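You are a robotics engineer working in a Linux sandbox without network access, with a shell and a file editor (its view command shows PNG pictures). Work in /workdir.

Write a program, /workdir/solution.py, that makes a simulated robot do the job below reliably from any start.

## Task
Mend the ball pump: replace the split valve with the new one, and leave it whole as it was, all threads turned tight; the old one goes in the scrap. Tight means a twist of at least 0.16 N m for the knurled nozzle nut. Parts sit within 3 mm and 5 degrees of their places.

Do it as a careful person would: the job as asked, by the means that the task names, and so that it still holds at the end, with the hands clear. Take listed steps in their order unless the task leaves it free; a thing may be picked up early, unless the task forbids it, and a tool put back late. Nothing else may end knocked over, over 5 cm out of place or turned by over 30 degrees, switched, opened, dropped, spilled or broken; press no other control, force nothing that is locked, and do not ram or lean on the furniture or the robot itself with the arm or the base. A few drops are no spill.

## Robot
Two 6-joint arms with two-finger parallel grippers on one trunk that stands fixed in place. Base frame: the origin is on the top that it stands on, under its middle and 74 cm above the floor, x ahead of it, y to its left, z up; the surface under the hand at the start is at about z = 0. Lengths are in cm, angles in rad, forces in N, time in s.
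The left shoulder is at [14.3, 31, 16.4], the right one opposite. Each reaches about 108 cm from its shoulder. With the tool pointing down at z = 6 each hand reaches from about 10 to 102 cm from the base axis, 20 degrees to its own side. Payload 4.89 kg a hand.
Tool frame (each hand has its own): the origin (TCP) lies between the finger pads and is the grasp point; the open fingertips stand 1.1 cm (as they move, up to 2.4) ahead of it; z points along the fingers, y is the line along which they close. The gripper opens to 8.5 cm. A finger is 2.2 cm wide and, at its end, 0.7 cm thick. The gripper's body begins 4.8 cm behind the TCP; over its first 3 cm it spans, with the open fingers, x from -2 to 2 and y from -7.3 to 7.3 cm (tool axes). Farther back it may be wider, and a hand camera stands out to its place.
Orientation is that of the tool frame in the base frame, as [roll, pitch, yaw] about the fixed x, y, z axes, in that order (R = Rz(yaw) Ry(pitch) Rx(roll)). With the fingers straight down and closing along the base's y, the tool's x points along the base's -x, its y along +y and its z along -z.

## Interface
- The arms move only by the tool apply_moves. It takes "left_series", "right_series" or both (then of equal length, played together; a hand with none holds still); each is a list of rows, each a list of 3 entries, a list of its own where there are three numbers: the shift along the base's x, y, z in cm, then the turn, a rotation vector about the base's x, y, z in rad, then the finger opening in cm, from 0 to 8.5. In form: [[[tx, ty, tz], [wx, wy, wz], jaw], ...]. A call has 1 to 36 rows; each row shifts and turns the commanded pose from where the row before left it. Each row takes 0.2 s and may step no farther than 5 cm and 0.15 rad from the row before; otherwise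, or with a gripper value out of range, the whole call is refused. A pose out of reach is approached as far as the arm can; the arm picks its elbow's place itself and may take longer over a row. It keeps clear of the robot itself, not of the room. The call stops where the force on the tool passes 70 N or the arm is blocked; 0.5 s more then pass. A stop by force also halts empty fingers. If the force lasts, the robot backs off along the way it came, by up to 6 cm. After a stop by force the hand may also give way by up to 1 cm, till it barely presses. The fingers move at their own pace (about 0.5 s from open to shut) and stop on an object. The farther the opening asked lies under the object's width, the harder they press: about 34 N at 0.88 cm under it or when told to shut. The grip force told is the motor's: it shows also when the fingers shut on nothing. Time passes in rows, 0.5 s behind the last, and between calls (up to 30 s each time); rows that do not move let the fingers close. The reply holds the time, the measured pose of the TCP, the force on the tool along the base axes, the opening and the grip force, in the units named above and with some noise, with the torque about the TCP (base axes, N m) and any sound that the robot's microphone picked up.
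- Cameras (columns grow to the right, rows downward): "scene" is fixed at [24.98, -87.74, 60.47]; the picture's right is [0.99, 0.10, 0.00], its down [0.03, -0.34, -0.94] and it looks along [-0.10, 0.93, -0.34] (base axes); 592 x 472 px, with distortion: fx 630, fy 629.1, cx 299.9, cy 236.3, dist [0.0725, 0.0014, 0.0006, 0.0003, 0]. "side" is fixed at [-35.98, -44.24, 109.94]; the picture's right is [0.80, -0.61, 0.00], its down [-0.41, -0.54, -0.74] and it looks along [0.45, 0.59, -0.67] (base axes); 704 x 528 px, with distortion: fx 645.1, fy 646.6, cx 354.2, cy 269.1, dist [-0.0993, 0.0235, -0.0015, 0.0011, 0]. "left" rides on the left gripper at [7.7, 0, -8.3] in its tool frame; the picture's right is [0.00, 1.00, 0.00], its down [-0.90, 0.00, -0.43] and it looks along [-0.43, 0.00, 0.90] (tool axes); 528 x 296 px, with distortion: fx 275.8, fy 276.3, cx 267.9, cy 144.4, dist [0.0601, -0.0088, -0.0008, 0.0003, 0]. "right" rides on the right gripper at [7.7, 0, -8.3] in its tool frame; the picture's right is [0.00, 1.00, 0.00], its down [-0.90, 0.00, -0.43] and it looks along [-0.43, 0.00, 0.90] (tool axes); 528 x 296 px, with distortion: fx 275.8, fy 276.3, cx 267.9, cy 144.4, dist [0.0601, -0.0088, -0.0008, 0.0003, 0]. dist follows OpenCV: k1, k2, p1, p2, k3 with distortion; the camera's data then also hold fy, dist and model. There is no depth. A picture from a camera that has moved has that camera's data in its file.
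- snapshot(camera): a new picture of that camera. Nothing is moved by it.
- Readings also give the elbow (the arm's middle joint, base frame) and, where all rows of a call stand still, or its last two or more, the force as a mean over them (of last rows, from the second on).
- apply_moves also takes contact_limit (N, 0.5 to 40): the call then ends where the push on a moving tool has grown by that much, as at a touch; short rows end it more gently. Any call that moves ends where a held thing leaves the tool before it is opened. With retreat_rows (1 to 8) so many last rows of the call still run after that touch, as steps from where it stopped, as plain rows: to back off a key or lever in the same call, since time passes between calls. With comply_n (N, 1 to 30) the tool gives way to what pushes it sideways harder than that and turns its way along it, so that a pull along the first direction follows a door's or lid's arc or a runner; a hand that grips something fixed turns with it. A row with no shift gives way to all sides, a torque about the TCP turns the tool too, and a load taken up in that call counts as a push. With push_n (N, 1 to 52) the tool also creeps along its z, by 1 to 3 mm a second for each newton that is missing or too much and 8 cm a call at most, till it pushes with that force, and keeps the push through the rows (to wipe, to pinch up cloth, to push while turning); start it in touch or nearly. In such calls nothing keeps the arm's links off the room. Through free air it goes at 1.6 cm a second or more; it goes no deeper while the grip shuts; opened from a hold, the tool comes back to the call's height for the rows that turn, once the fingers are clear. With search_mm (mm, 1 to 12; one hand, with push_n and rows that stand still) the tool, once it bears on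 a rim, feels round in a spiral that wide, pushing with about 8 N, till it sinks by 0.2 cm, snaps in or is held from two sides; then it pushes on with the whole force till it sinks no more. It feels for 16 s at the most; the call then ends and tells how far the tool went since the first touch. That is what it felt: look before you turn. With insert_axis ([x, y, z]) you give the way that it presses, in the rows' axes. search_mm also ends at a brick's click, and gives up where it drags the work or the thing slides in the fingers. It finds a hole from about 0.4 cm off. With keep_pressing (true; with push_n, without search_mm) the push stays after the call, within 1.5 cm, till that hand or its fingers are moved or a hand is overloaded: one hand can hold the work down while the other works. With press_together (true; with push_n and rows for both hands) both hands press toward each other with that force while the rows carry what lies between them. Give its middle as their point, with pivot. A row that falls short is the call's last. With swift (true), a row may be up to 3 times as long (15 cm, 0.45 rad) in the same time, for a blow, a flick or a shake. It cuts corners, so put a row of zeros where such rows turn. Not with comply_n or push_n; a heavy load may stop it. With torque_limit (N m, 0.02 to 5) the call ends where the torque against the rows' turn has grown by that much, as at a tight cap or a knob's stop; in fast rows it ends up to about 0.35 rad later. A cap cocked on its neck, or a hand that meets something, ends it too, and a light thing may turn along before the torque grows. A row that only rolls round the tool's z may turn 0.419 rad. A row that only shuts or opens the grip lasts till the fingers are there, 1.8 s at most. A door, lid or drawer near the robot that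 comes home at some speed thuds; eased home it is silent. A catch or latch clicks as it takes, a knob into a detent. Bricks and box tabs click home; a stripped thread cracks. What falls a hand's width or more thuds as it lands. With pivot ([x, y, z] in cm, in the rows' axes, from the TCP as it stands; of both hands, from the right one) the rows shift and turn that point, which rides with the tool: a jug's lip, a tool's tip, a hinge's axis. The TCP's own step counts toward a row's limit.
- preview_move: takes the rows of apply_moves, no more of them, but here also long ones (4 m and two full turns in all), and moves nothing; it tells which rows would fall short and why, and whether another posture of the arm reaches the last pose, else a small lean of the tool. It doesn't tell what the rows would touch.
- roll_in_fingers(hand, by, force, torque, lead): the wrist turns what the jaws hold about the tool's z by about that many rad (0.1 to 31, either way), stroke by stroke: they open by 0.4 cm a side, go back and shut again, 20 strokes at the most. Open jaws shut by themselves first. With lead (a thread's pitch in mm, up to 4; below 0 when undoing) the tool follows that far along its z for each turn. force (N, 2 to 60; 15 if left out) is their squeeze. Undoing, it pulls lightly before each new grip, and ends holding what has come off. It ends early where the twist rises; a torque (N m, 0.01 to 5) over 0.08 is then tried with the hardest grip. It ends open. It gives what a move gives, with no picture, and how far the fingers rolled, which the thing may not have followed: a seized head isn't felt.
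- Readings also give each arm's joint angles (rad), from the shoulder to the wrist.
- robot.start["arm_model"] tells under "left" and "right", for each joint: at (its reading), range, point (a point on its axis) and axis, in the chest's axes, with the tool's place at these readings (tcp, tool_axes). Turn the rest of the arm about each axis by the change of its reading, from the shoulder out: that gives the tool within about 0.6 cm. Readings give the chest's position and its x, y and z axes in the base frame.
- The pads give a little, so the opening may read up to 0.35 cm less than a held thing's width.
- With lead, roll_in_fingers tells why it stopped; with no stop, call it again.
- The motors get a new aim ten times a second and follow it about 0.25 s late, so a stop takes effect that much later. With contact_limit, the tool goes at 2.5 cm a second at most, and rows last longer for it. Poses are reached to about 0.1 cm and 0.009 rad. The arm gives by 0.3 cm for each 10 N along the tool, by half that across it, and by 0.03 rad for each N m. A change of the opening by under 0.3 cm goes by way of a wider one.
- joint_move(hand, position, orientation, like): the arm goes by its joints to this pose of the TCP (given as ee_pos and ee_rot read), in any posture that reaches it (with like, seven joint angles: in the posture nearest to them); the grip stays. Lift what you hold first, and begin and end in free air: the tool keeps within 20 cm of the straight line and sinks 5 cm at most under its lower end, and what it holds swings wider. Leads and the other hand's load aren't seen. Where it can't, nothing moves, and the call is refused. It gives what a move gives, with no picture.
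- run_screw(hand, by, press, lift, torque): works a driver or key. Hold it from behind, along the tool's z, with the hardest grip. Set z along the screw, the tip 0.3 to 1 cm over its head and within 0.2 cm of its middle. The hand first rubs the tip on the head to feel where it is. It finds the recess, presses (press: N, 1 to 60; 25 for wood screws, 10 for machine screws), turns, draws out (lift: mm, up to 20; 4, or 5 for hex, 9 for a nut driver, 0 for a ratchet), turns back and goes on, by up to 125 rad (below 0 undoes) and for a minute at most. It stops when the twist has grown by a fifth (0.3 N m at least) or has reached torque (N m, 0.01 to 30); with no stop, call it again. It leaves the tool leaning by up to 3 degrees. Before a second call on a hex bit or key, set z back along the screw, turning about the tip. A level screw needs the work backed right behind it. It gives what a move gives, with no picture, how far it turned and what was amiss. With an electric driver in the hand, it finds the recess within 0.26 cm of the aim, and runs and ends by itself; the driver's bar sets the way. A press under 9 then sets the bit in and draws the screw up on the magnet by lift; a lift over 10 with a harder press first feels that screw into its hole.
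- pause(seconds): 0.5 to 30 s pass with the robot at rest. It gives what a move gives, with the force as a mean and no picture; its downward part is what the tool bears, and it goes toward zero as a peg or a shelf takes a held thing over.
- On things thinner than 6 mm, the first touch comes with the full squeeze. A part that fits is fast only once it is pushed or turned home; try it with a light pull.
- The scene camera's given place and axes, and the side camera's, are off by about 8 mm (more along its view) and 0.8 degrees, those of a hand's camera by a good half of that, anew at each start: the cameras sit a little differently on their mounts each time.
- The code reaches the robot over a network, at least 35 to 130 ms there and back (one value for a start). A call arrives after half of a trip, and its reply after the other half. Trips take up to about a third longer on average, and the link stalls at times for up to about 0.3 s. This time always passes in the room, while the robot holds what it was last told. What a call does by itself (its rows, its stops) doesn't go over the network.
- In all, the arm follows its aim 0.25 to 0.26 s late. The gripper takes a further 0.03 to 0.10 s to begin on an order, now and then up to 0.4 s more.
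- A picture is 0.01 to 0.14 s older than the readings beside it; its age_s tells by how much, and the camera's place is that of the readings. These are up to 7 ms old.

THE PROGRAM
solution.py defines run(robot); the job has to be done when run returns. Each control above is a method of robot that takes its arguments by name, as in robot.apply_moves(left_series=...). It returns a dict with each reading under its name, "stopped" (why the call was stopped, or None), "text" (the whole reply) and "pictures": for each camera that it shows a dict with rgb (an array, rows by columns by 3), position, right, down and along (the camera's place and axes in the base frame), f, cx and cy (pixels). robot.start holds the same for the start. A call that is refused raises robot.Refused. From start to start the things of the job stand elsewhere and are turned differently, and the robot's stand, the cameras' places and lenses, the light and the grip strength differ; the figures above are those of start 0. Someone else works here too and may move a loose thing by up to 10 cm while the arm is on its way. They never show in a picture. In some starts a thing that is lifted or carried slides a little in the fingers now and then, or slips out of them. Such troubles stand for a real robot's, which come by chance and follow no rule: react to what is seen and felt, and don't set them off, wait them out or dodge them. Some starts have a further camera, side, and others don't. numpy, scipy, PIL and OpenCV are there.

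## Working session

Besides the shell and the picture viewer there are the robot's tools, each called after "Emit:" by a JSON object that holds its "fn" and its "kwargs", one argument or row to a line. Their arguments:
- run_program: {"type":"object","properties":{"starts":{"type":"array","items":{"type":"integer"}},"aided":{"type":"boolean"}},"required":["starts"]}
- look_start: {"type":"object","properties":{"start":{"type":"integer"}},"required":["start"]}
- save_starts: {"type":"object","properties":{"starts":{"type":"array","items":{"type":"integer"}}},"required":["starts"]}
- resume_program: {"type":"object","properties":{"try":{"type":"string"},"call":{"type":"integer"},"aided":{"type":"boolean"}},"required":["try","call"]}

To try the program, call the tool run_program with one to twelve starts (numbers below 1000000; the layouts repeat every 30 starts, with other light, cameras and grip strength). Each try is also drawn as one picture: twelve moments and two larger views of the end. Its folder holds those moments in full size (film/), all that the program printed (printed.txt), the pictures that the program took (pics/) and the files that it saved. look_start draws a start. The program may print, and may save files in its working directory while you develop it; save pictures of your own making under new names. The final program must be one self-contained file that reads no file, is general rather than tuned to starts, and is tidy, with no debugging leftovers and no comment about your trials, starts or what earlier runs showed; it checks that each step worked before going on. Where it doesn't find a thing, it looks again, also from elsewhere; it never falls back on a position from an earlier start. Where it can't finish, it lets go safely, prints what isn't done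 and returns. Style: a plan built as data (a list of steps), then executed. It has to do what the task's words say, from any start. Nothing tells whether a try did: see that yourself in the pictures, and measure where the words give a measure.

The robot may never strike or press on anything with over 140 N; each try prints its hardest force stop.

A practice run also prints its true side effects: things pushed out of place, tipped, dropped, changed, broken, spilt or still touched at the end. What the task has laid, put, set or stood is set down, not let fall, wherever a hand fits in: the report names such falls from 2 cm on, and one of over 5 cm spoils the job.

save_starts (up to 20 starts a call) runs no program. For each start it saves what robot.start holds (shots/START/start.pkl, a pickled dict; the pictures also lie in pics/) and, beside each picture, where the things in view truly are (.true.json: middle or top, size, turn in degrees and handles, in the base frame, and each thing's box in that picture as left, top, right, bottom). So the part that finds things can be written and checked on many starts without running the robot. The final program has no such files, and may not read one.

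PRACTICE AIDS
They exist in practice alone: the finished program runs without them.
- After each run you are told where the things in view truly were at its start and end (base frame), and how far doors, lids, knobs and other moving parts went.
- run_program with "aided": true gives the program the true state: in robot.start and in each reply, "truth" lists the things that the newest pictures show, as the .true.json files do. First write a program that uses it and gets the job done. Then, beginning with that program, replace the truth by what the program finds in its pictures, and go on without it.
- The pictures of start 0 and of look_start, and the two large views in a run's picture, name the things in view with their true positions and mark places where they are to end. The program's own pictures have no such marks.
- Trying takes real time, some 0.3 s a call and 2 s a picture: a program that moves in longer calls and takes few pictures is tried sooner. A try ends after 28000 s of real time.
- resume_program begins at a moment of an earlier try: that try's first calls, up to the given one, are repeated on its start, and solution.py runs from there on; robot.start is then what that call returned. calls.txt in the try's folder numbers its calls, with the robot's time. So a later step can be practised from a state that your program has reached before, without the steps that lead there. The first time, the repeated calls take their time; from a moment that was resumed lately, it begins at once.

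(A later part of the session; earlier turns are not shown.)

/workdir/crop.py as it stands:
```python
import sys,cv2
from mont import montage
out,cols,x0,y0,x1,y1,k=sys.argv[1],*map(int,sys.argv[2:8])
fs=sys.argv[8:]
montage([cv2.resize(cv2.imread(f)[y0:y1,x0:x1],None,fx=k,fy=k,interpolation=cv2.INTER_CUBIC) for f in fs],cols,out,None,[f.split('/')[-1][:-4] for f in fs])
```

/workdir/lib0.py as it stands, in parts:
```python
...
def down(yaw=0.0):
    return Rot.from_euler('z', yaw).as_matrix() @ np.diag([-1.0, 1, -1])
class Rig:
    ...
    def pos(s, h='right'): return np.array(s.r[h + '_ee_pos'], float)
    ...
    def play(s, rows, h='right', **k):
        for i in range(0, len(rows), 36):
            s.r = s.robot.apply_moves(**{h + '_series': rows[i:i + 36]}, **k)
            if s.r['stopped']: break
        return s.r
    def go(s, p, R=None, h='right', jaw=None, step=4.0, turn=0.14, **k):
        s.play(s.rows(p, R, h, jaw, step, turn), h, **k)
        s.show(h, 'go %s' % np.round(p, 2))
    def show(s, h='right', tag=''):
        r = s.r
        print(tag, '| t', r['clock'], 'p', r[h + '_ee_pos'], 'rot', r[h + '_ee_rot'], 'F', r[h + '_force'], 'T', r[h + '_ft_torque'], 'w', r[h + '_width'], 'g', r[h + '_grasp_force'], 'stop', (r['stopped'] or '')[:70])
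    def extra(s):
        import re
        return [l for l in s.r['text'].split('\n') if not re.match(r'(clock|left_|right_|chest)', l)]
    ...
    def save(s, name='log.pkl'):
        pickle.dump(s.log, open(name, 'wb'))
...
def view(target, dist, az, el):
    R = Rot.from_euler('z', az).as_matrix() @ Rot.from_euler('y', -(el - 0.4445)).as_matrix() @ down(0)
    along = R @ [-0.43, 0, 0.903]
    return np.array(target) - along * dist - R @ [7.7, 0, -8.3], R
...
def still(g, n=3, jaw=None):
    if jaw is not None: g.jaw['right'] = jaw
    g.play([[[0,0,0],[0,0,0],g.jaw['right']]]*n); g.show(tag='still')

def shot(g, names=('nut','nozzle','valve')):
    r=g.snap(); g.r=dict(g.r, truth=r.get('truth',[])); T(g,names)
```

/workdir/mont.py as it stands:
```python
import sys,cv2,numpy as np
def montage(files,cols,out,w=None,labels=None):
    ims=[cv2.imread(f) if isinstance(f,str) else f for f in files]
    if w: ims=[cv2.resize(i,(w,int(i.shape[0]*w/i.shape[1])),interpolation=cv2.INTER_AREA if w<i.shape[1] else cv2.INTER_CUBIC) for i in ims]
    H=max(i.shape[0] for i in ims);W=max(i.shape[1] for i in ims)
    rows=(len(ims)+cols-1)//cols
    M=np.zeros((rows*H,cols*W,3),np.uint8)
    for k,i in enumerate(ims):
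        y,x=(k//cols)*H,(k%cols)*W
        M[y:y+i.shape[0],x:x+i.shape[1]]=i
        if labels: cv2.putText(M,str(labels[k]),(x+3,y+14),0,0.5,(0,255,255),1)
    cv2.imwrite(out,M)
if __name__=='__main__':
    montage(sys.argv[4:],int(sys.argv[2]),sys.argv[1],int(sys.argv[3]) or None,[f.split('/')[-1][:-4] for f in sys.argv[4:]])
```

View /workdir/v/a.png

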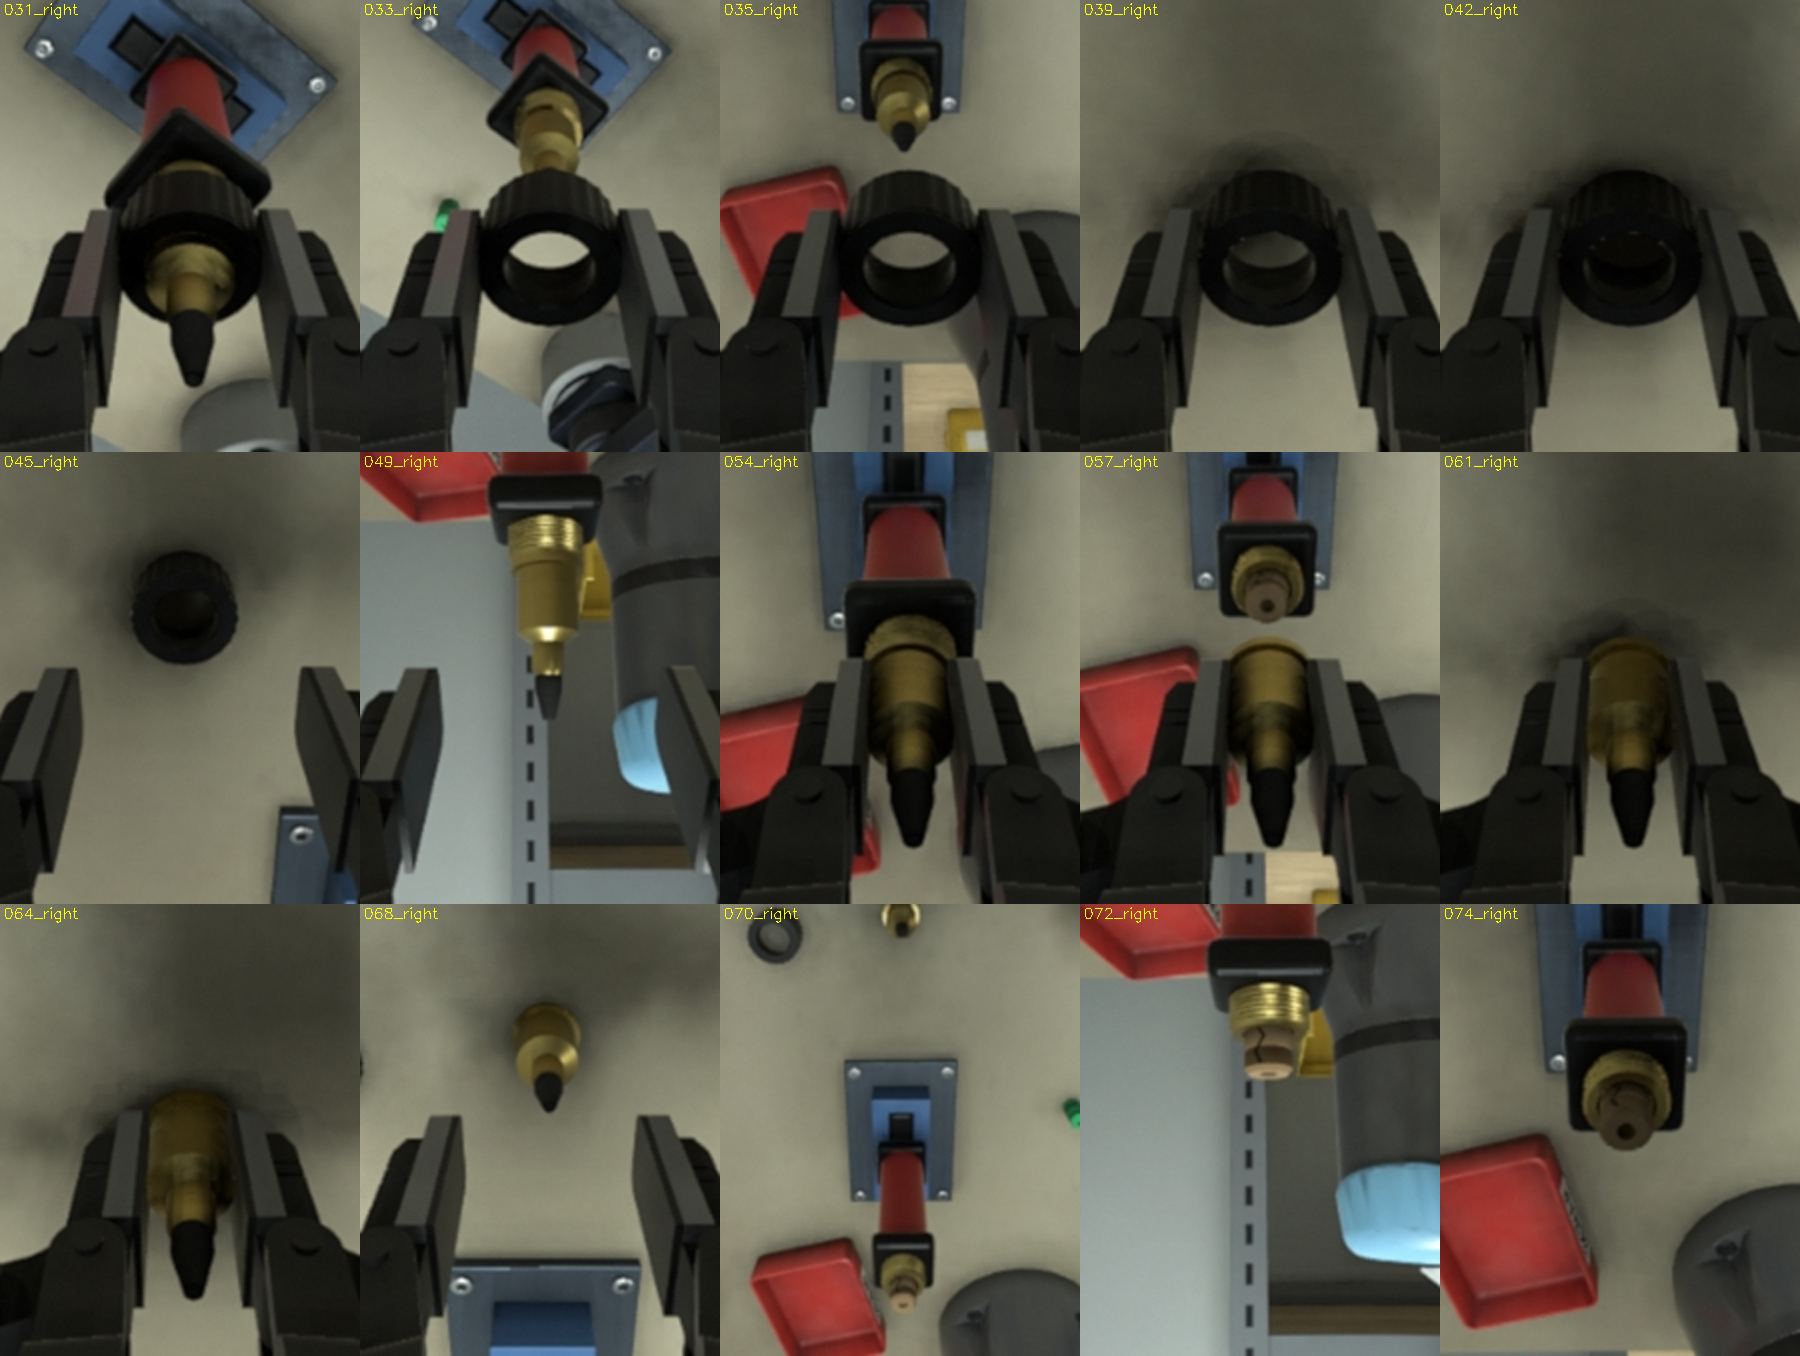

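```bash
cd /workdir; tail -3 runs/006_start0/calls.txt
cat > e5.py <<'E'
def run(robot):
    g = Rig(robot)
    Y=np.pi/2
    g.go([17,20,17.4], down(Y), jaw=3); g.go([17,20,17.4], down(Y)); still(g,4,0.9); shot(g,('split',))
    for z in (17.7,18,18.4,19):
        g.go([17,20,z], down(Y), step=0.2)
    shot(g,('split',))
    g.go([17,20,22], down(Y)); shot(g,('split',))
    g.go([24.1,37.3,22], down(Y)); g.go([24.1,37.3,5.5], down(Y))
    g.go([24.1,37.3,2], down(Y), step=0.2, contact_limit=3); still(g); shot(g,('split',))
    still(g,3,3.0); g.go([24.1,37.3,10],down(Y)); shot(g,('split',))
    g.go([24.1,30,24],down(Y));
    p,R = view([17,20,14.8],14,Y,0.3); g.go(p,R); shot(g,())
    p,R = view([17,20,14.8],14,Y,0.8); g.go(p,R); shot(g,())
    g.go([17,20,24], down(Y)); g.go([3.9,17.6,24], down(Y), jaw=8.5); g.go([3.9,17.6,3.8], down(Y)); shot(g,()); still(g,3,3); g.go([3.9,17.6,3.8], down(Y))
    still(g,4,0.9); shot(g,('valve',))
    g.go([3.9,17.6,22], down(Y)); shot(g,('valve',)); g.go([17,20,22], down(Y)); g.go([17,20,19], down(Y)); g.go([17,20,19], down(Y)); shot(g,('valve',))
    g.go([17,20,17], down(Y), step=0.1, contact_limit=4); still(g); shot(g,('valve',))
    g.save()
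E
cat lib0.py e5.py > solution.py
```

```text
59 201.2 s snapshot
60 203.1 s apply_moves
61 203.2 s snapshot
```

Emit:
{"fn": "resume_program", "kwargs": {
  "try": "runs/006_start0",
  "call": 60,
  "aided": true
}}

```text
start 0: the program ran to its end; ended at 241 s after 41 calls; force stops 0; side effects: pump valve is still touched; picture: runs/007_start0/film.png
truly, at the start (base frame, cm): valve middle [3.9, 17.6, 1.2], turned 80.0 degrees; pump nozzle middle [17.0, 20.0, 17.3], turned -90.0 degrees; knurled nozzle nut middle [17.0, 20.0, 14.8], turned -90.0 degrees; scrap top [24.1, 37.3, 0.4], turned -75.0 degrees; leaflet middle [44.9, 20.0, 13.3], turned -89.0 degrees; pump body middle [17.0, 20.0, 7.9], turned -90.0 degrees
truly, at the end (base frame, cm): valve middle [16.9, 20.1, 15.9], turned 80.0 degrees; pump nozzle middle [16.9, 3.0, 2.5], turned -88.0 degrees; knurled nozzle nut middle [25.1, 4.1, 0.9], turned -90.0 degrees; split valve middle [24.1, 37.2, 1.6], turned -90.0 degrees; scrap top [24.1, 37.3, 0.4], turned -75.0 degrees; pump body middle [17.0, 20.0, 7.9], turned -90.0 degrees; scrap tray middle [24.1, 37.3, 1.4], turned -75.0 degrees; leaflet middle [44.9, 20.0, 13.3], turned -89.0 degrees
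, -0.5] T [0.01, 0.02, -0.01] w 3.02 g 0.0 stop 
go [17.   22.29 18.85] | t 223.4 p [16.97, 22.32, 18.9] rot [3.141, -0.145, -1.571] F [-0.5, 0.3, 0.2] T [-0.01, -0.03, -0.03] w 3.02 g 0.1 stop 
go [17.   20.06 19.46] | t 224.9 p [17.04, 20.13, 19.41] rot [-3.141, 0.354, -1.571] F [-0.2, -0.5, 0.4] T [0.0, 0.02, 0.02] w 3.02 g 0.0 stop 
go [17 20 24] | t 226.1 p [16.98, 19.92, 23.96] rot [-3.14, 0.0, -1.572] F [0.5, 0.4, 1.2] T [0.02, 0.02, 0.01] w 3.02 g 0.0 stop 
go [ 3.9 17.6 24. ] | t 227.5 p [3.85, 17.67, 23.89] rot [-3.138, -0.002, -1.572] F [0.4, 0.7, 0.4] T [-0.01, 0.0, 0.01] w 8.54 g 0.0 stop 
go [ 3.9 17.6  3.8] | t 229.2 p [3.88, 17.7, 3.88] rot [3.14, -0.004, -1.573] F [1.0, 0.8, -0.7] T [0.0, -0.02, 0.0] w 8.54 g 0.1 stop 
still | t 230.8 p [3.94, 17.69, 3.9] rot [3.141, -0.002, -1.573] F [0.2, -0.2, 0.0] T [0.02, 0.04, 0.02] w 3.0 g 0.1 stop 
go [ 3.9 17.6  3.8] | t 231.6 p [3.94, 17.54, 3.79] rot [3.141, -0.002, -1.573] F [-0.3, -0.3, 0.8] T [-0.02, 0.01, 0.04] w 3.0 g 0.1 stop 
still | t 233.2 p [3.95, 17.56, 3.84] rot [-3.141, -0.002, -1.564] F [-1.2, 0.0, 1.1] T [0.0, -0.01, 0.0] w 1.36 g 15.4 stop 
      T valve [3.9, 17.6, 1.2] [1.4, 1.4, 2.4] 80.0 1 [0.0, 2.4]
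go [ 3.9 17.6 22. ] | t 234.8 p [3.91, 17.5, 22.09] rot [-3.142, 0.0, -1.573] F [0.3, -0.5, -0.4] T [-0.01, 0.01, -0.01] w 1.36 g 15.5 stop 
      T valve [3.9, 17.5, 19.4] [1.4, 1.4, 2.4] 80.0 1 [18.2, 20.6]
      T split valve [24.1, 37.2, 1.6] [1.4, 1.4, 2.4] -90.0 0 [0.4, 2.8]
go [17 20 22] | t 236.2 p [17.14, 20.02, 21.92] rot [3.135, 0.0, -1.573] F [0.7, 0.4, 0.5] T [-0.04, 0.03, 0.03] w 1.36 g 15.6 stop 
go [17 20 19] | t 236.9 p [16.88, 19.97, 18.91] rot [-3.138, 0.0, -1.573] F [0.0, 0.6, -1.0] T [0.02, 0.02, -0.01] w 1.36 g 15.3 stop 
go [17 20 19] | t 237.7 p [16.96, 19.96, 19.06] rot [-3.138, 0.002, -1.573] F [0.2, 0.2, 0.0] T [0.0, -0.01, 0.01] w 1.36 g 15.6 stop 
      T valve [17.0, 20.0, 16.4] [1.4, 1.4, 2.4] 80.0 0 [15.2, 17.6]
      T split valve [24.1, 37.2, 1.6] [1.4, 1.4, 2.4] -90.0 0 [0.4, 2.8]
go [17 20 17] | t 239.9 p [16.9, 20.07, 18.59] rot [3.14, 0.002, -1.566] F [-0.5, 0.6, 0.7] T [0.02, 0.0, 0.02] w 1.36 g 15.3 stop stopped in row 8 (right hand): the force on the tool changed by as muc
still | t 241.0 p [16.9, 20.07, 18.58] rot [3.14, 0.002, -1.566] F [-0.4, -0.1, 0.2] T [-0.02, -0.03, -0.02] w 1.36 g 15.4 stop 
      T valve [16.9, 20.1, 15.9] [1.4, 1.4, 2.4] 80.0 1 [14.7, 17.1]
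      T split valve [24.1, 37.2, 1.6] [1.4, 1.4, 2.4] -90.0 0 [0.4, 2.8]
```

```bash
cd /workdir; grep -v "T valve" runs/007_start0/printed.txt | head -20 | cut -c1-170; python3 crop.py v/a.png 6 195 90 345 270 2 $(ls runs/007_start0/pics/*_right.png | tail -12)
```

```text
go [17.  20.  17.4] | t 204.4 p [16.98, 19.97, 17.39] rot [3.141, 0.005, -1.571] F [0.0, 0.8, 0.3] T [-0.03, 0.04, -0.01] w 3.05 g 0.1 stop 
go [17.  20.  17.4] | t 205.2 p [17.09, 20.07, 17.38] rot [3.141, 0.005, -1.571] F [0.2, 0.5, -0.1] T [0.0, 0.0, 0.0] w 3.05 g 0.1 stop 
still | t 206.7 p [16.99, 20.07, 17.41] rot [-3.141, -0.002, -1.57] F [-0.1, 0.4, 0.7] T [0.04, -0.02, -0.02] w 1.37 g 13.9 stop 
      T split valve [17.0, 19.9, 14.8] [1.4, 1.4, 2.4] -90.0 0 [13.6, 16.0]
go [17.  20.  17.7] | t 207.7 p [17.07, 19.97, 17.66] rot [-3.141, 0.0, -1.57] F [-0.1, -1.1, -0.6] T [0.02, -0.03, -0.05] w 1.37 g 14.5 stop 
go [17 20 18] | t 208.7 p [17.02, 20.0, 18.01] rot [-3.141, 0.0, -1.57] F [-0.4, 0.6, 0.6] T [0.03, 0.0, -0.04] w 1.37 g 14.4 stop 
go [17.  20.  18.4] | t 209.7 p [16.98, 20.02, 18.33] rot [-3.141, 0.0, -1.57] F [0.6, 0.8, 0.0] T [0.03, 0.02, 0.04] w 1.37 g 14.0 stop 
go [17 20 19] | t 211.0 p [16.96, 20.0, 18.98] rot [-3.141, -0.002, -1.57] F [-0.5, 0.1, 0.3] T [0.06, 0.0, 0.0] w 1.37 g 14.1 stop 
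      T split valve [17.0, 19.9, 16.4] [1.4, 1.4, 2.4] -90.0 0 [15.2, 17.6]
go [17 20 22] | t 211.8 p [17.0, 20.0, 22.17] rot [-3.141, 0.0, -1.57] F [0.5, 0.1, -0.5] T [-0.02, 0.02, -0.01] w 1.37 g 14.2 stop 
      T split valve [17.0, 19.9, 19.6] [1.4, 1.4, 2.4] -90.0 0 [18.4, 20.8]
go [24.1 37.3 22. ] | t 213.4 p [24.01, 37.26, 22.02] rot [3.141, 0.002, -1.571] F [0.0, 0.4, 0.5] T [0.03, 0.03, 0.02] w 1.37 g 13.6 stop 
go [24.1 37.3  5.5] | t 215.0 p [24.13, 37.3, 5.38] rot [3.141, 0.003, -1.571] F [1.4, -0.9, -0.3] T [0.01, -0.01, 0.01] w 1.37 g 14.0 stop 
go [24.1 37.3  2. ] | t 217.1 p [24.13, 37.36, 4.21] rot [3.141, 0.003, -1.571] F [-0.2, -0.1, 0.1] T [-0.02, -0.02, -0.02] w 1.37 g 13.6 stop stopped in row 8 (right han
still | t 218.3 p [24.13, 37.37, 4.21] rot [3.141, 0.003, -1.571] F [0.3, 0.0, 0.6] T [-0.02, 0.0, 0.02] w 1.37 g 14.0 stop 
      T split valve [24.1, 37.2, 1.6] [1.4, 1.4, 2.4] -90.0 0 [0.4, 2.8]
still | t 219.7 p [24.13, 37.37, 4.21] rot [3.141, 0.003, -1.571] F [0.1, 0.2, 0.0] T [-0.03, 0.01, -0.03] w 3.02 g 0.0 stop 
go [24.1 37.3 10. ] | t 220.7 p [24.13, 37.27, 9.97] rot [3.141, 0.003, -1.571] F [0.5, -1.2, -0.2] T [0.0, -0.03, -0.01] w 3.02 g 0.0 stop 
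      T split valve [24.1, 37.2, 1.6] [1.4, 1.4, 2.4] -90.0 0 [0.4, 2.8]
go [24.1 30.  24. ] | t 222.2 p [24.16, 29.96, 24.01] rot [3.141, 0.0, -1.571] F [-1.0, -1.1, -0.5] T [0.01, 0.02, -0.01] w 3.02 g 0.0 stop 
```

View /workdir/v/a.png

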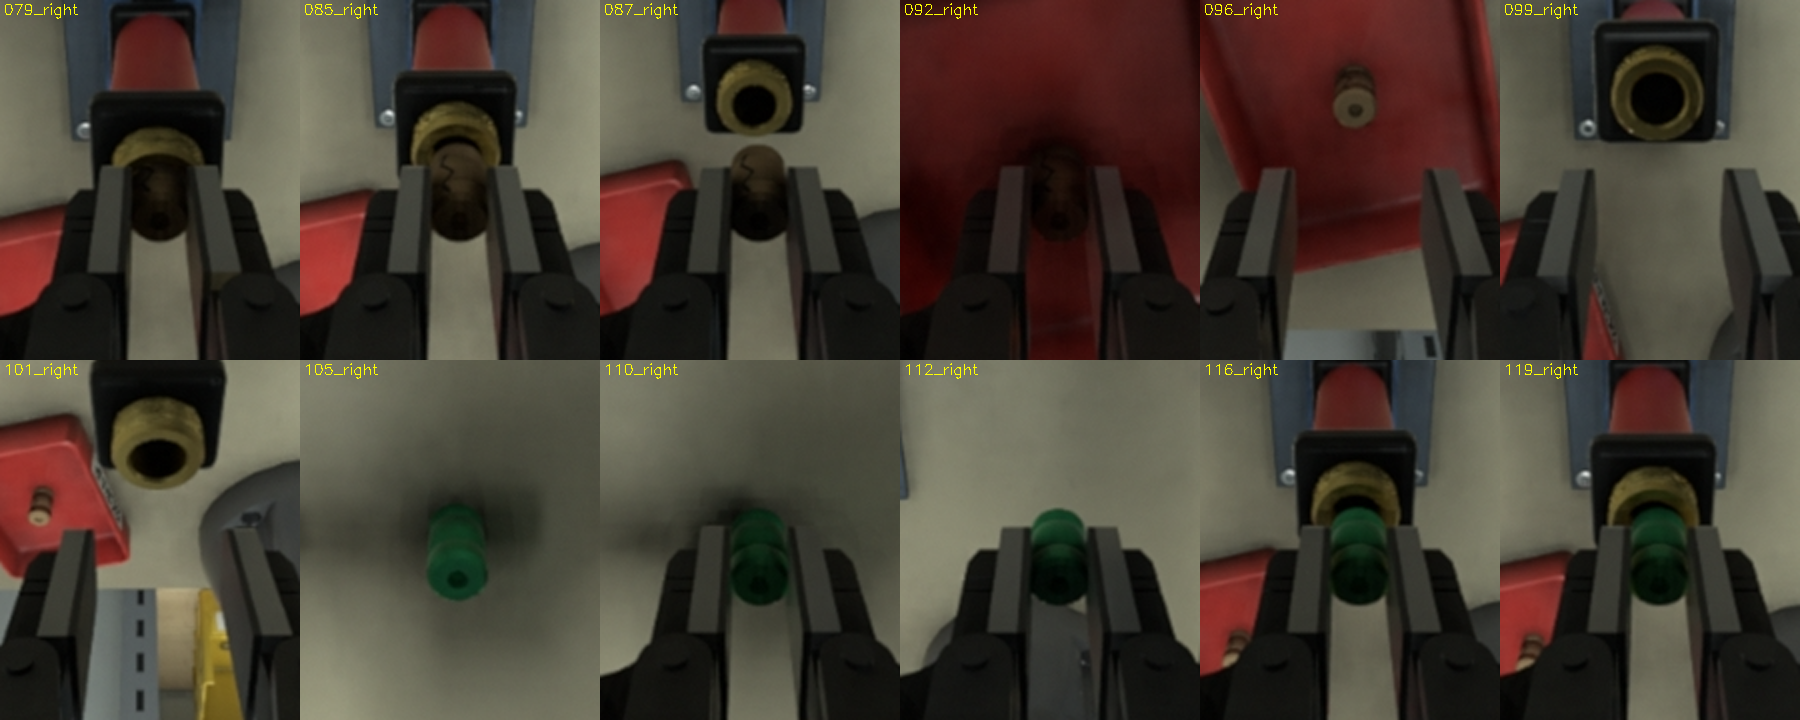

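```bash
cd /workdir; tail -3 runs/007_start0/calls.txt
cat > e6.py <<'E'
def search(g, n=5, push=6, mm=3, **k):
    g.play([[[0,0,0],[0,0,0],g.jaw['right']]]*n, push_n=push, search_mm=mm, **k); g.show(tag='search'); print(g.extra()[1:])
def run(robot):
    g = Rig(robot); g.jaw['right']=0.9
    Y=np.pi/2
    search(g); shot(g,('valve',))
    still(g,3,3); g.go([17,20,24], down(Y)); shot(g,('valve',))
    g.go([16.9,3,24], down(Y), jaw=4); g.go([16.9,3,3.0], down(Y)); g.go([16.9,3,3.0], down(Y)); still(g,4,1.3)
    g.go([16.9,3,24], down(Y)); g.go([17,20,24], down(Y)); g.go([17.15,20,19.6], down(Y)); g.go([17.15,20,19.6], down(Y)); shot(g,('nozzle',))
    g.go([17.15,20,17], down(Y), step=0.1, contact_limit=4); shot(g,('nozzle',))
    search(g); shot(g,('nozzle',))
    still(g,3,4); g.go([17,20,26], down(Y)); shot(g,('nozzle',))
    g.go([25.1,4.1,26], down(Y), jaw=5);  g.go([25.1,4.1,2.8], down(Y)); g.go([25.1,4.1,2.8], down(Y)); still(g,4,2.5)
    g.go([25.1,4.1,24], down(Y)); g.go([17,20,24], down(Y)); g.go([17,20,20.6], down(Y)); g.go([17,20,20.6], down(Y)); shot(g,('nut',))
    g.go([17,20,16], down(Y), step=0.2, contact_limit=4); shot(g,('nut',))
    search(g); shot(g,('nut',))
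    g.save()
E
cat lib0.py e6.py > solution.py
```

```text
99 239.9 s apply_moves
100 241.0 s apply_moves
101 241.1 s snapshot
```

Emit:
{"fn": "resume_program", "kwargs": {
  "try": "runs/007_start0",
  "call": 100,
  "aided": true
}}

```text
start 0: the program ran to its end; ended at 316 s after 34 calls; force stops 0; side effects: pump body is still touched; picture: runs/008_start0/film.png
truly, at the start (base frame, cm): valve middle [3.9, 17.6, 1.2], turned 80.0 degrees; pump nozzle middle [17.0, 20.0, 17.3], turned -90.0 degrees; knurled nozzle nut middle [17.0, 20.0, 14.8], turned -90.0 degrees; scrap top [24.1, 37.3, 0.4], turned -75.0 degrees; leaflet middle [44.9, 20.0, 13.3], turned -89.0 degrees; pump body middle [17.0, 20.0, 7.9], turned -90.0 degrees
truly, at the end (base frame, cm): valve middle [17.2, 20.0, 14.8], turned 106.0 degrees; pump nozzle middle [17.3, 20.0, 17.2], turned -91.0 degrees; knurled nozzle nut middle [21.0, -4.0, 0.9], turned -78.0 degrees; split valve middle [24.1, 37.2, 1.6], turned -90.0 degrees; scrap top [24.1, 37.3, 0.4], turned -75.0 degrees; pump body middle [17.1, 20.0, 7.9], turned -90.0 degrees; scrap tray middle [24.1, 37.3, 1.4], turned -75.0 degrees; leaflet middle [44.9, 20.0, 13.3], turned -89.0 degrees
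zzle nut [25.1, 4.1, 0.9] [3.2, 3.2, 1.8] -90.0 0 [0.0, 1.8]
search | t 279.6 p [17.26, 19.84, 17.85] rot [-3.141, 0.005, -1.59] F [-1.6, 2.6, 4.6] T [0.09, 0.1, -0.01] w 1.91 g 19.9 stop 
['the right tool went since the first touch: [0.16, -0.16, 0.01]']
      T pump nozzle [17.3, 19.9, 17.3] [2.3, 2.3, 4.9] -90.0 0 [14.8, 19.7]
      T knurled nozzle nut [25.1, 4.1, 0.9] [3.2, 3.2, 1.8] -90.0 0 [0.0, 1.8]
still | t 281.5 p [17.23, 19.82, 17.84] rot [3.14, 0.005, -1.59] F [-0.8, -0.3, 0.4] T [0.02, 0.01, 0.0] w 4.03 g 0.0 stop 
go [17 20 26] | t 282.6 p [17.08, 19.86, 25.84] rot [-3.138, -0.004, -1.557] F [-0.3, -0.6, -0.9] T [-0.02, 0.01, 0.02] w 4.03 g 0.1 stop 
      T pump nozzle [17.1, 19.9, 17.3] [2.3, 2.3, 4.9] -90.0 0 [14.8, 19.7]
      T knurled nozzle nut [25.1, 4.1, 0.9] [3.2, 3.2, 1.8] -90.0 0 [0.0, 1.8]
go [25.1  4.1 26. ] | t 284.2 p [25.05, 4.16, 25.95] rot [-3.142, 0.004, -1.564] F [0.2, 0.5, 0.8] T [0.01, -0.01, -0.02] w 5.0 g 0.0 stop 
go [25.1  4.1  2.8] | t 286.0 p [25.08, 3.94, 2.86] rot [3.136, -0.009, -1.574] F [0.7, 0.2, -0.8] T [0.02, 0.09, 0.02] w 5.09 g 0.0 stop 
go [25.1  4.1  2.8] | t 286.7 p [25.1, 4.23, 2.76] rot [-3.134, 0.003, -1.574] F [0.5, -0.2, -0.5] T [0.01, 0.03, -0.01] w 5.02 g 0.0 stop 
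still | t 288.3 p [25.09, 4.23, 2.76] rot [-3.134, 0.003, -1.574] F [-0.5, 1.0, 0.8] T [0.0, -0.04, -0.01] w 2.51 g 0.1 stop 
go [25.1  4.1 24. ] | t 290.1 p [25.23, 4.13, 24.04] rot [-3.138, 0.0, -1.566] F [-0.5, 1.0, -0.4] T [-0.01, -0.02, -0.01] w 2.51 g 0.0 stop 
go [17 20 24] | t 291.8 p [16.93, 20.09, 23.95] rot [3.138, 0.0, -1.566] F [0.1, 0.4, 0.5] T [0.02, -0.02, -0.01] w 2.51 g 0.2 stop 
go [17.  20.  20.6] | t 292.5 p [16.99, 19.99, 20.6] rot [3.136, 0.0, -1.574] F [-0.7, -0.5, -0.4] T [0.02, -0.08, 0.0] w 2.51 g 0.1 stop 
go [17.  20.  20.6] | t 293.3 p [16.97, 19.99, 20.62] rot [-3.138, 0.002, -1.574] F [-0.5, 0.7, -0.4] T [0.0, 0.04, -0.01] w 2.51 g 0.0 stop 
      T knurled nozzle nut [21.0, -4.0, 0.9] [3.2, 3.2, 1.8] -78.0 0 [0.0, 1.8]
go [17 20 16] | t 298.8 p [17.0, 19.98, 15.98] rot [-3.138, 0.002, -1.566] F [0.2, -0.3, -0.1] T [0.02, -0.01, -0.01] w 2.51 g 0.1 stop 
      T knurled nozzle nut [21.0, -4.0, 0.9] [3.2, 3.2, 1.8] -78.0 0 [0.0, 1.8]
search | t 316.0 p [17.16, 20.11, 16.01] rot [3.14, 0.002, -1.574] F [-2.2, 1.1, 6.4] T [0.02, 0.11, -0.06] w 2.55 g 1.0 stop 
['the right tool went since the first touch: [0.15, 0.13, 0.03]']
      T knurled nozzle nut [21.0, -4.0, 0.9] [3.2, 3.2, 1.8] -78.0 0 [0.0, 1.8]
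```

```bash
cd /workdir; grep -v "T split\|T knurled" runs/008_start0/printed.txt | head -28 | cut -c1-190
```

```text
search | t 244.2 p [16.9, 20.01, 17.46] rot [3.14, 0.002, -1.565] F [0.7, 1.2, 0.9] T [-0.02, -0.01, 0.0] w 1.35 g 15.6 stop stopped in row 5 (right hand): it sank and bears again, or is hel
['the right tool went since the first touch: [-0.03, -0.03, -1.07]', 'stopped in row 5 (right hand): it sank and bears again, or is held from two sides; the commanded pose is now the measure
      T valve [16.9, 20.1, 14.8] [1.4, 1.4, 2.4] 80.0 0 [13.6, 16.0]
still | t 245.7 p [16.9, 20.01, 17.46] rot [3.14, 0.002, -1.565] F [0.7, -0.5, 0.6] T [0.02, 0.03, -0.01] w 3.0 g 0.2 stop 
go [17 20 24] | t 246.7 p [16.97, 19.93, 23.91] rot [-3.14, 0.0, -1.573] F [-0.5, 0.0, -1.4] T [0.0, 0.02, 0.0] w 3.0 g 0.1 stop 
      T valve [17.0, 20.1, 14.8] [1.4, 1.4, 2.4] 80.0 0 [13.6, 16.0]
go [16.9  3.  24. ] | t 248.3 p [16.98, 2.93, 24.04] rot [-3.14, 0.007, -1.572] F [0.4, -0.2, 0.5] T [0.04, 0.0, 0.04] w 4.0 g 0.0 stop 
go [16.9  3.   3. ] | t 250.1 p [16.8, 3.08, 2.98] rot [-3.142, -0.004, -1.573] F [-0.2, -0.5, -0.3] T [0.0, 0.02, 0.02] w 4.0 g 0.0 stop 
go [16.9  3.   3. ] | t 250.8 p [16.95, 2.99, 3.03] rot [-3.141, -0.001, -1.564] F [-0.8, -0.5, -0.1] T [0.01, 0.06, 0.0] w 4.0 g 0.0 stop 
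still | t 252.8 p [16.95, 2.99, 3.02] rot [-3.141, -0.001, -1.564] F [0.2, -0.3, 0.1] T [0.01, 0.02, 0.0] w 1.91 g 19.8 stop 
go [16.9  3.  24. ] | t 254.6 p [16.93, 3.0, 24.07] rot [3.14, 0.0, -1.572] F [-0.6, -0.2, 0.0] T [0.01, -0.05, -0.01] w 1.91 g 20.5 stop 
go [17 20 24] | t 256.1 p [17.06, 20.1, 23.94] rot [3.14, -0.002, -1.572] F [-0.3, -1.3, 0.1] T [0.02, 0.07, -0.04] w 1.91 g 19.9 stop 
go [17.15 20.   19.6 ] | t 257.1 p [17.09, 19.96, 19.65] rot [3.14, 0.0, -1.572] F [-0.1, 0.4, -0.3] T [0.0, 0.02, -0.02] w 1.91 g 20.4 stop 
go [17.15 20.   19.6 ] | t 257.9 p [17.17, 20.04, 19.64] rot [3.14, 0.0, -1.572] F [0.7, 0.2, 0.1] T [0.0, 0.0, -0.01] w 1.91 g 20.1 stop 
      T pump nozzle [17.2, 20.1, 19.1] [2.3, 2.3, 4.9] -88.0 0 [16.6, 21.5]
go [17.15 20.   17.  ] | t 262.4 p [17.1, 20.02, 17.83] rot [3.14, 0.0, -1.572] F [-0.3, 0.2, 0.2] T [0.01, -0.03, -0.02] w 1.91 g 20.0 stop stopped in row 20 (right hand): the force on the 
      T pump nozzle [17.1, 20.0, 17.3] [2.3, 2.3, 4.9] -88.0 0 [14.8, 19.7]
search | t 279.6 p [17.26, 19.84, 17.85] rot [-3.141, 0.005, -1.59] F [-1.6, 2.6, 4.6] T [0.09, 0.1, -0.01] w 1.91 g 19.9 stop 
['the right tool went since the first touch: [0.16, -0.16, 0.01]']
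      T pump nozzle [17.3, 19.9, 17.3] [2.3, 2.3, 4.9] -90.0 0 [14.8, 19.7]
still | t 281.5 p [17.23, 19.82, 17.84] rot [3.14, 0.005, -1.59] F [-0.8, -0.3, 0.4] T [0.02, 0.01, 0.0] w 4.03 g 0.0 stop 
go [17 20 26] | t 282.6 p [17.08, 19.86, 25.84] rot [-3.138, -0.004, -1.557] F [-0.3, -0.6, -0.9] T [-0.02, 0.01, 0.02] w 4.03 g 0.1 stop 
      T pump nozzle [17.1, 19.9, 17.3] [2.3, 2.3, 4.9] -90.0 0 [14.8, 19.7]
go [25.1  4.1 26. ] | t 284.2 p [25.05, 4.16, 25.95] rot [-3.142, 0.004, -1.564] F [0.2, 0.5, 0.8] T [0.01, -0.01, -0.02] w 5.0 g 0.0 stop 
go [25.1  4.1  2.8] | t 286.0 p [25.08, 3.94, 2.86] rot [3.136, -0.009, -1.574] F [0.7, 0.2, -0.8] T [0.02, 0.09, 0.02] w 5.09 g 0.0 stop 
go [25.1  4.1  2.8] | t 286.7 p [25.1, 4.23, 2.76] rot [-3.134, 0.003, -1.574] F [0.5, -0.2, -0.5] T [0.01, 0.03, -0.01] w 5.02 g 0.0 stop 
still | t 288.3 p [25.09, 4.23, 2.76] rot [-3.134, 0.003, -1.574] F [-0.5, 1.0, 0.8] T [0.0, -0.04, -0.01] w 2.51 g 0.1 stop 
go [25.1  4.1 24. ] | t 290.1 p [25.23, 4.13, 24.04] rot [-3.138, 0.0, -1.566] F [-0.5, 1.0, -0.4] T [-0.01, -0.02, -0.01] w 2.51 g 0.0 stop 
```

```bash
cd /workdir; grep -n "" runs/008_start0/calls.txt | tail -16 | tr '\n' ';'
cat > e7.py <<'E'
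def search(g, n=5, push=6, mm=3, **k):
    g.play([[[0,0,0],[0,0,0],g.jaw['right']]]*n, push_n=push, search_mm=mm, **k); g.show(tag='search'); print(g.extra()[1:])
def run(robot):
    g = Rig(robot); g.jaw['right']=5
    Y=np.pi/2
    g.go([20,5,26], down(Y)); p0=g.pos(); c=np.zeros(3)
    def mv(d,n=1,tail=0):
        nonlocal c
        c=c+d; g.play([[list(np.array(d)/n),[0,0,0],5]]*n+[[[0,0,0],[0,0,0],5]]*tail); print(d,n,tail,'err',g.pos()-[20,5,26]-c, Rot.from_matrix(g.R()@down(Y).T).as_rotvec())
    def pa():
        g.r=robot.pause(seconds=1); print('   pause err',g.pos()-[20,5,26]-c)
    pa()
    for d in ([0,0,-8],[0,0,8],[4,0,0],[0,4,0],[-4,-4,0]): mv(d,2); pa()
    for d in ([0,0,-8],[0,0,8]): mv(d,16); pa()
    for i in range(6): mv([0.03,0,0])
    for i in range(6): mv([-0.03,0,0])
    for i in range(6): mv([0,0.03,0])
    for i in range(6): mv([0,-0.03,0])
    g.go([21,-4,10], down(Y)); shot(g,('nut',)); g.go([21,-4,2.8], down(Y), step=1); still(g,4,2.5)
    g.go([21,-4,24], down(Y)); g.go([17,20,24], down(Y)); g.go([17,20,20.6], down(Y), step=0.5);  shot(g,('nut','nozzle'))
    g.go([17,20,16], down(Y), step=0.2, contact_limit=4); shot(g,('nut','nozzle'))
    g.save()
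E
cat lib0.py e7.py > solution.py
```

```text
119:119 281.5 s apply_moves;120:120 282.6 s apply_moves;121:121 282.7 s snapshot;122:122 284.2 s apply_moves;123:123 286.0 s apply_moves;124:124 286.7 s apply_moves;125:125 288.3 s apply_moves;126:126 290.1 s apply_moves;127:127 291.8 s apply_moves;128:128 292.5 s apply_moves;129:129 293.3 s apply_moves;130:130 293.4 s snapshot;131:131 298.8 s apply_moves;132:132 298.9 s snapshot;133:133 316.0 s apply_moves;134:134 316.1 s snapshot;
```

Emit:
{"fn": "resume_program", "kwargs": {
  "try": "runs/008_start0",
  "call": 126,
  "aided": true
}}

```text
start 0: the program ran to its end; ended at 348 s after 50 calls; force stops 0; side effects: pump nut is still touched; picture: runs/009_start0/film.png
truly, at the start (base frame, cm): valve middle [3.9, 17.6, 1.2], turned 80.0 degrees; pump nozzle middle [17.0, 20.0, 17.3], turned -90.0 degrees; knurled nozzle nut middle [17.0, 20.0, 14.8], turned -90.0 degrees; scrap top [24.1, 37.3, 0.4], turned -75.0 degrees; leaflet middle [44.9, 20.0, 13.3], turned -89.0 degrees; pump body middle [17.0, 20.0, 7.9], turned -90.0 degrees
truly, at the end (base frame, cm): valve middle [17.0, 19.9, 14.8], turned 106.0 degrees; pump nozzle middle [17.1, 19.9, 17.3], turned -90.0 degrees; knurled nozzle nut middle [17.1, 20.1, 16.9], turned -78.0 degrees; split valve middle [24.1, 37.2, 1.6], turned -90.0 degrees; scrap top [24.1, 37.3, 0.4], turned -75.0 degrees; pump body middle [17.0, 20.0, 7.9], turned -90.0 degrees; scrap tray middle [24.1, 37.3, 1.4], turned -75.0 degrees; leaflet middle [44.9, 20.0, 13.3], turned -89.0 degrees
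 1 0 err [-0.12  0.06 -0.06] [ 0.     0.005 -0.004]
[-0.03, 0, 0] 1 0 err [-0.09  0.06 -0.07] [ 0.     0.005 -0.004]
[-0.03, 0, 0] 1 0 err [-0.06  0.06 -0.07] [ 0.     0.005 -0.004]
[-0.03, 0, 0] 1 0 err [-0.12  0.05 -0.07] [ 0.     0.005 -0.004]
[-0.03, 0, 0] 1 0 err [-0.09  0.05 -0.07] [ 0.     0.005 -0.004]
[0, 0.03, 0] 1 0 err [-0.09  0.02 -0.07] [ 0.     0.005 -0.004]
[0, 0.03, 0] 1 0 err [-0.12  0.09 -0.1 ] [-0.002  0.005 -0.004]
[0, 0.03, 0] 1 0 err [-0.11  0.05 -0.1 ] [ 0.     0.005 -0.004]
[0, 0.03, 0] 1 0 err [-0.11  0.03 -0.1 ] [ 0.     0.005 -0.004]
[0, 0.03, 0] 1 0 err [-0.11  0.   -0.1 ] [ 0.     0.005 -0.004]
[0, 0.03, 0] 1 0 err [-0.14  0.07 -0.09] [-0.002  0.005 -0.004]
[0, -0.03, 0] 1 0 err [-0.13  0.09 -0.08] [ 0.     0.005 -0.004]
[0, -0.03, 0] 1 0 err [-0.11  0.   -0.08] [ 0.     0.005 -0.004]
[0, -0.03, 0] 1 0 err [-0.12  0.04 -0.09] [ 0.     0.005 -0.004]
[0, -0.03, 0] 1 0 err [-0.12  0.06 -0.09] [ 0.     0.005 -0.004]
[0, -0.03, 0] 1 0 err [-0.11  0.1  -0.08] [ 0.     0.005 -0.004]
[0, -0.03, 0] 1 0 err [-0.11  0.04 -0.11] [ 0.     0.005 -0.004]
go [21 -4 10] | t 335.6 p [20.97, -4.01, 10.13] rot [3.14, 0.002, -1.566] F [0.3, -0.3, -0.4] T [-0.05, 0.03, 0.03] w 5.01 g 0.2 stop 
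      T knurled nozzle nut [21.0, -4.0, 0.9] [3.2, 3.2, 1.8] -78.0 0 [0.0, 1.8]
go [21.  -4.   2.8] | t 337.8 p [21.04, -4.06, 2.69] rot [3.14, -0.002, -1.565] F [0.3, -0.3, 0.1] T [-0.05, -0.02, 0.01] w 5.01 g 0.0 stop 
still | t 339.4 p [21.03, -4.06, 2.69] rot [-3.141, -0.002, -1.575] F [0.7, 0.0, -0.3] T [0.02, 0.02, 0.0] w 3.3 g 27.1 stop 
go [21 -4 24] | t 341.1 p [20.92, -4.05, 24.05] rot [-3.14, 0.002, -1.567] F [-0.6, -0.8, -1.0] T [0.02, 0.02, -0.03] w 3.3 g 26.2 stop 
go [17 20 24] | t 343.1 p [16.94, 20.25, 23.92] rot [-3.14, 0.002, -1.566] F [-0.8, -0.7, 0.1] T [0.03, 0.0, 0.01] w 3.3 g 26.9 stop 
go [17.  20.  20.6] | t 345.0 p [17.13, 19.81, 20.63] rot [-3.14, 0.002, -1.574] F [0.0, 0.0, -1.0] T [0.01, -0.04, 0.0] w 3.3 g 27.1 stop 
      T pump nozzle [17.1, 19.9, 17.3] [2.3, 2.3, 4.9] -90.0 0 [14.8, 19.7]
      T knurled nozzle nut [17.1, 19.9, 18.8] [3.2, 3.2, 1.8] -78.0 0 [17.9, 19.7]
go [17 20 16] | t 348.2 p [17.07, 19.98, 18.66] rot [-3.14, 0.002, -1.574] F [0.1, 0.5, 1.3] T [0.0, 0.03, -0.02] w 3.3 g 26.6 stop stopped in row 13 (right hand): the force on the tool changed by as mu
      T pump nozzle [17.1, 19.9, 17.3] [2.3, 2.3, 4.9] -90.0 0 [14.8, 19.7]
      T knurled nozzle nut [17.1, 20.1, 16.9] [3.2, 3.2, 1.8] -78.0 0 [16.0, 17.8]
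```

```bash
cd /workdir; grep -v "T split" $(ls -d runs/* | tail -1)/printed.txt | head -42 | cut -c1-150
```

```text
go [20  5 26] | t 291.0 p [20.02, 5.04, 26.02] rot [3.138, -0.002, -1.574] F [0.8, 0.3, -0.8] T [0.04, -0.01, 0.01] w 5.01 g 0.2 stop 
   pause err [0.08 0.05 0.  ]
[0, 0, -8] 2 0 err [ 0.01  0.01 -0.11] [-0.002  0.007 -0.003]
   pause err [ 0.02  0.01 -0.08]
[0, 0, 8] 2 0 err [-0.16 -0.02  0.08] [ 0.002  0.006 -0.003]
   pause err [-0.14 -0.01  0.04]
[4, 0, 0] 2 0 err [-0.1  -0.05 -0.1 ] [ 0.     0.009 -0.004]
   pause err [-0.14 -0.05 -0.1 ]
[0, 4, 0] 2 0 err [-0.15  0.   -0.03] [-0.003  0.006 -0.003]
   pause err [-0.13 -0.03 -0.02]
[-4, -4, 0] 2 0 err [ 0.07  0.   -0.07] [ 0.002  0.006 -0.003]
   pause err [ 0.1   0.03 -0.07]
[0, 0, -8] 16 0 err [-0.11  0.06 -0.04] [-0.002  0.007 -0.004]
   pause err [-0.11  0.06 -0.02]
[0, 0, 8] 16 0 err [-0.1   0.02 -0.05] [ 0.     0.005 -0.004]
   pause err [-0.09  0.03 -0.06]
[0.03, 0, 0] 1 0 err [-0.12  0.03 -0.06] [ 0.     0.005 -0.004]
[0.03, 0, 0] 1 0 err [-0.06  0.04 -0.08] [ 0.     0.005 -0.004]
[0.03, 0, 0] 1 0 err [-0.1   0.04 -0.08] [ 0.     0.005 -0.004]
[0.03, 0, 0] 1 0 err [-0.12  0.04 -0.08] [ 0.     0.005 -0.004]
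[0.03, 0, 0] 1 0 err [-0.15  0.04 -0.08] [ 0.     0.005 -0.004]
[0.03, 0, 0] 1 0 err [-0.06  0.06 -0.07] [ 0.     0.005 -0.004]
[-0.03, 0, 0] 1 0 err [-0.04  0.06 -0.07] [ 0.     0.005 -0.004]
[-0.03, 0, 0] 1 0 err [-0.12  0.06 -0.06] [ 0.     0.005 -0.004]
[-0.03, 0, 0] 1 0 err [-0.09  0.06 -0.07] [ 0.     0.005 -0.004]
[-0.03, 0, 0] 1 0 err [-0.06  0.06 -0.07] [ 0.     0.005 -0.004]
[-0.03, 0, 0] 1 0 err [-0.12  0.05 -0.07] [ 0.     0.005 -0.004]
[-0.03, 0, 0] 1 0 err [-0.09  0.05 -0.07] [ 0.     0.005 -0.004]
[0, 0.03, 0] 1 0 err [-0.09  0.02 -0.07] [ 0.     0.005 -0.004]
[0, 0.03, 0] 1 0 err [-0.12  0.09 -0.1 ] [-0.002  0.005 -0.004]
[0, 0.03, 0] 1 0 err [-0.11  0.05 -0.1 ] [ 0.     0.005 -0.004]
[0, 0.03, 0] 1 0 err [-0.11  0.03 -0.1 ] [ 0.     0.005 -0.004]
[0, 0.03, 0] 1 0 err [-0.11  0.   -0.1 ] [ 0.     0.005 -0.004]
[0, 0.03, 0] 1 0 err [-0.14  0.07 -0.09] [-0.002  0.005 -0.004]
[0, -0.03, 0] 1 0 err [-0.13  0.09 -0.08] [ 0.     0.005 -0.004]
[0, -0.03, 0] 1 0 err [-0.11  0.   -0.08] [ 0.     0.005 -0.004]
[0, -0.03, 0] 1 0 err [-0.12  0.04 -0.09] [ 0.     0.005 -0.004]
[0, -0.03, 0] 1 0 err [-0.12  0.06 -0.09] [ 0.     0.005 -0.004]
[0, -0.03, 0] 1 0 err [-0.11  0.1  -0.08] [ 0.     0.005 -0.004]
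[0, -0.03, 0] 1 0 err [-0.11  0.04 -0.11] [ 0.     0.005 -0.004]
go [21 -4 10] | t 335.6 p [20.97, -4.01, 10.13] rot [3.14, 0.002, -1.566] F [0.3, -0.3, -0.4] T [-0.05, 0.03, 0.03] w 5.01 g 0.2 stop 
      T knurled nozzle nut [21.0, -4.0, 0.9] [3.2, 3.2, 1.8] -78.0 0 [0.0, 1.8]
```

```bash
cd /workdir; tail -2 runs/009_start0/calls.txt
cat > e8.py <<'E'
def search(g, n=5, push=6, mm=3, **k):
    g.play([[[0,0,0],[0,0,0],g.jaw['right']]]*n, push_n=push, search_mm=mm, **k); g.show(tag='search'); print(g.extra()[1:])
def run(robot):
    g = Rig(robot); g.jaw['right']=2.5
    Y=np.pi/2
    search(g); shot(g,('nut','nozzle'))
    g.go(g.pos()*[1,1,0]+[0,0,16], None, step=0.1, contact_limit=4); shot(g,('nut','nozzle'))
    for k in range(6):
        g.r = robot.roll_in_fingers(hand='right', by=6.28, lead=1.5, force=30, torque=0.3); g.show(tag='roll'); print(g.extra())
        st=g.r['stopped']
        shot(g,('nut','nozzle','body'))
        if st: break
    g.go(g.pos(), None, jaw=4.5); still(g,4,2.2)
    for k in range(8):
        g.play([[[0,0,0],[0,0,-0.02],2.2]]+[[[0,0,0],[0,0,0],2.2]]*2); g.show(tag='twist')
    shot(g,('nut','nozzle','body'))
    g.save()
E
cat lib0.py e8.py > solution.py
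```

```text
175 348.2 s apply_moves
176 348.2 s snapshot
```

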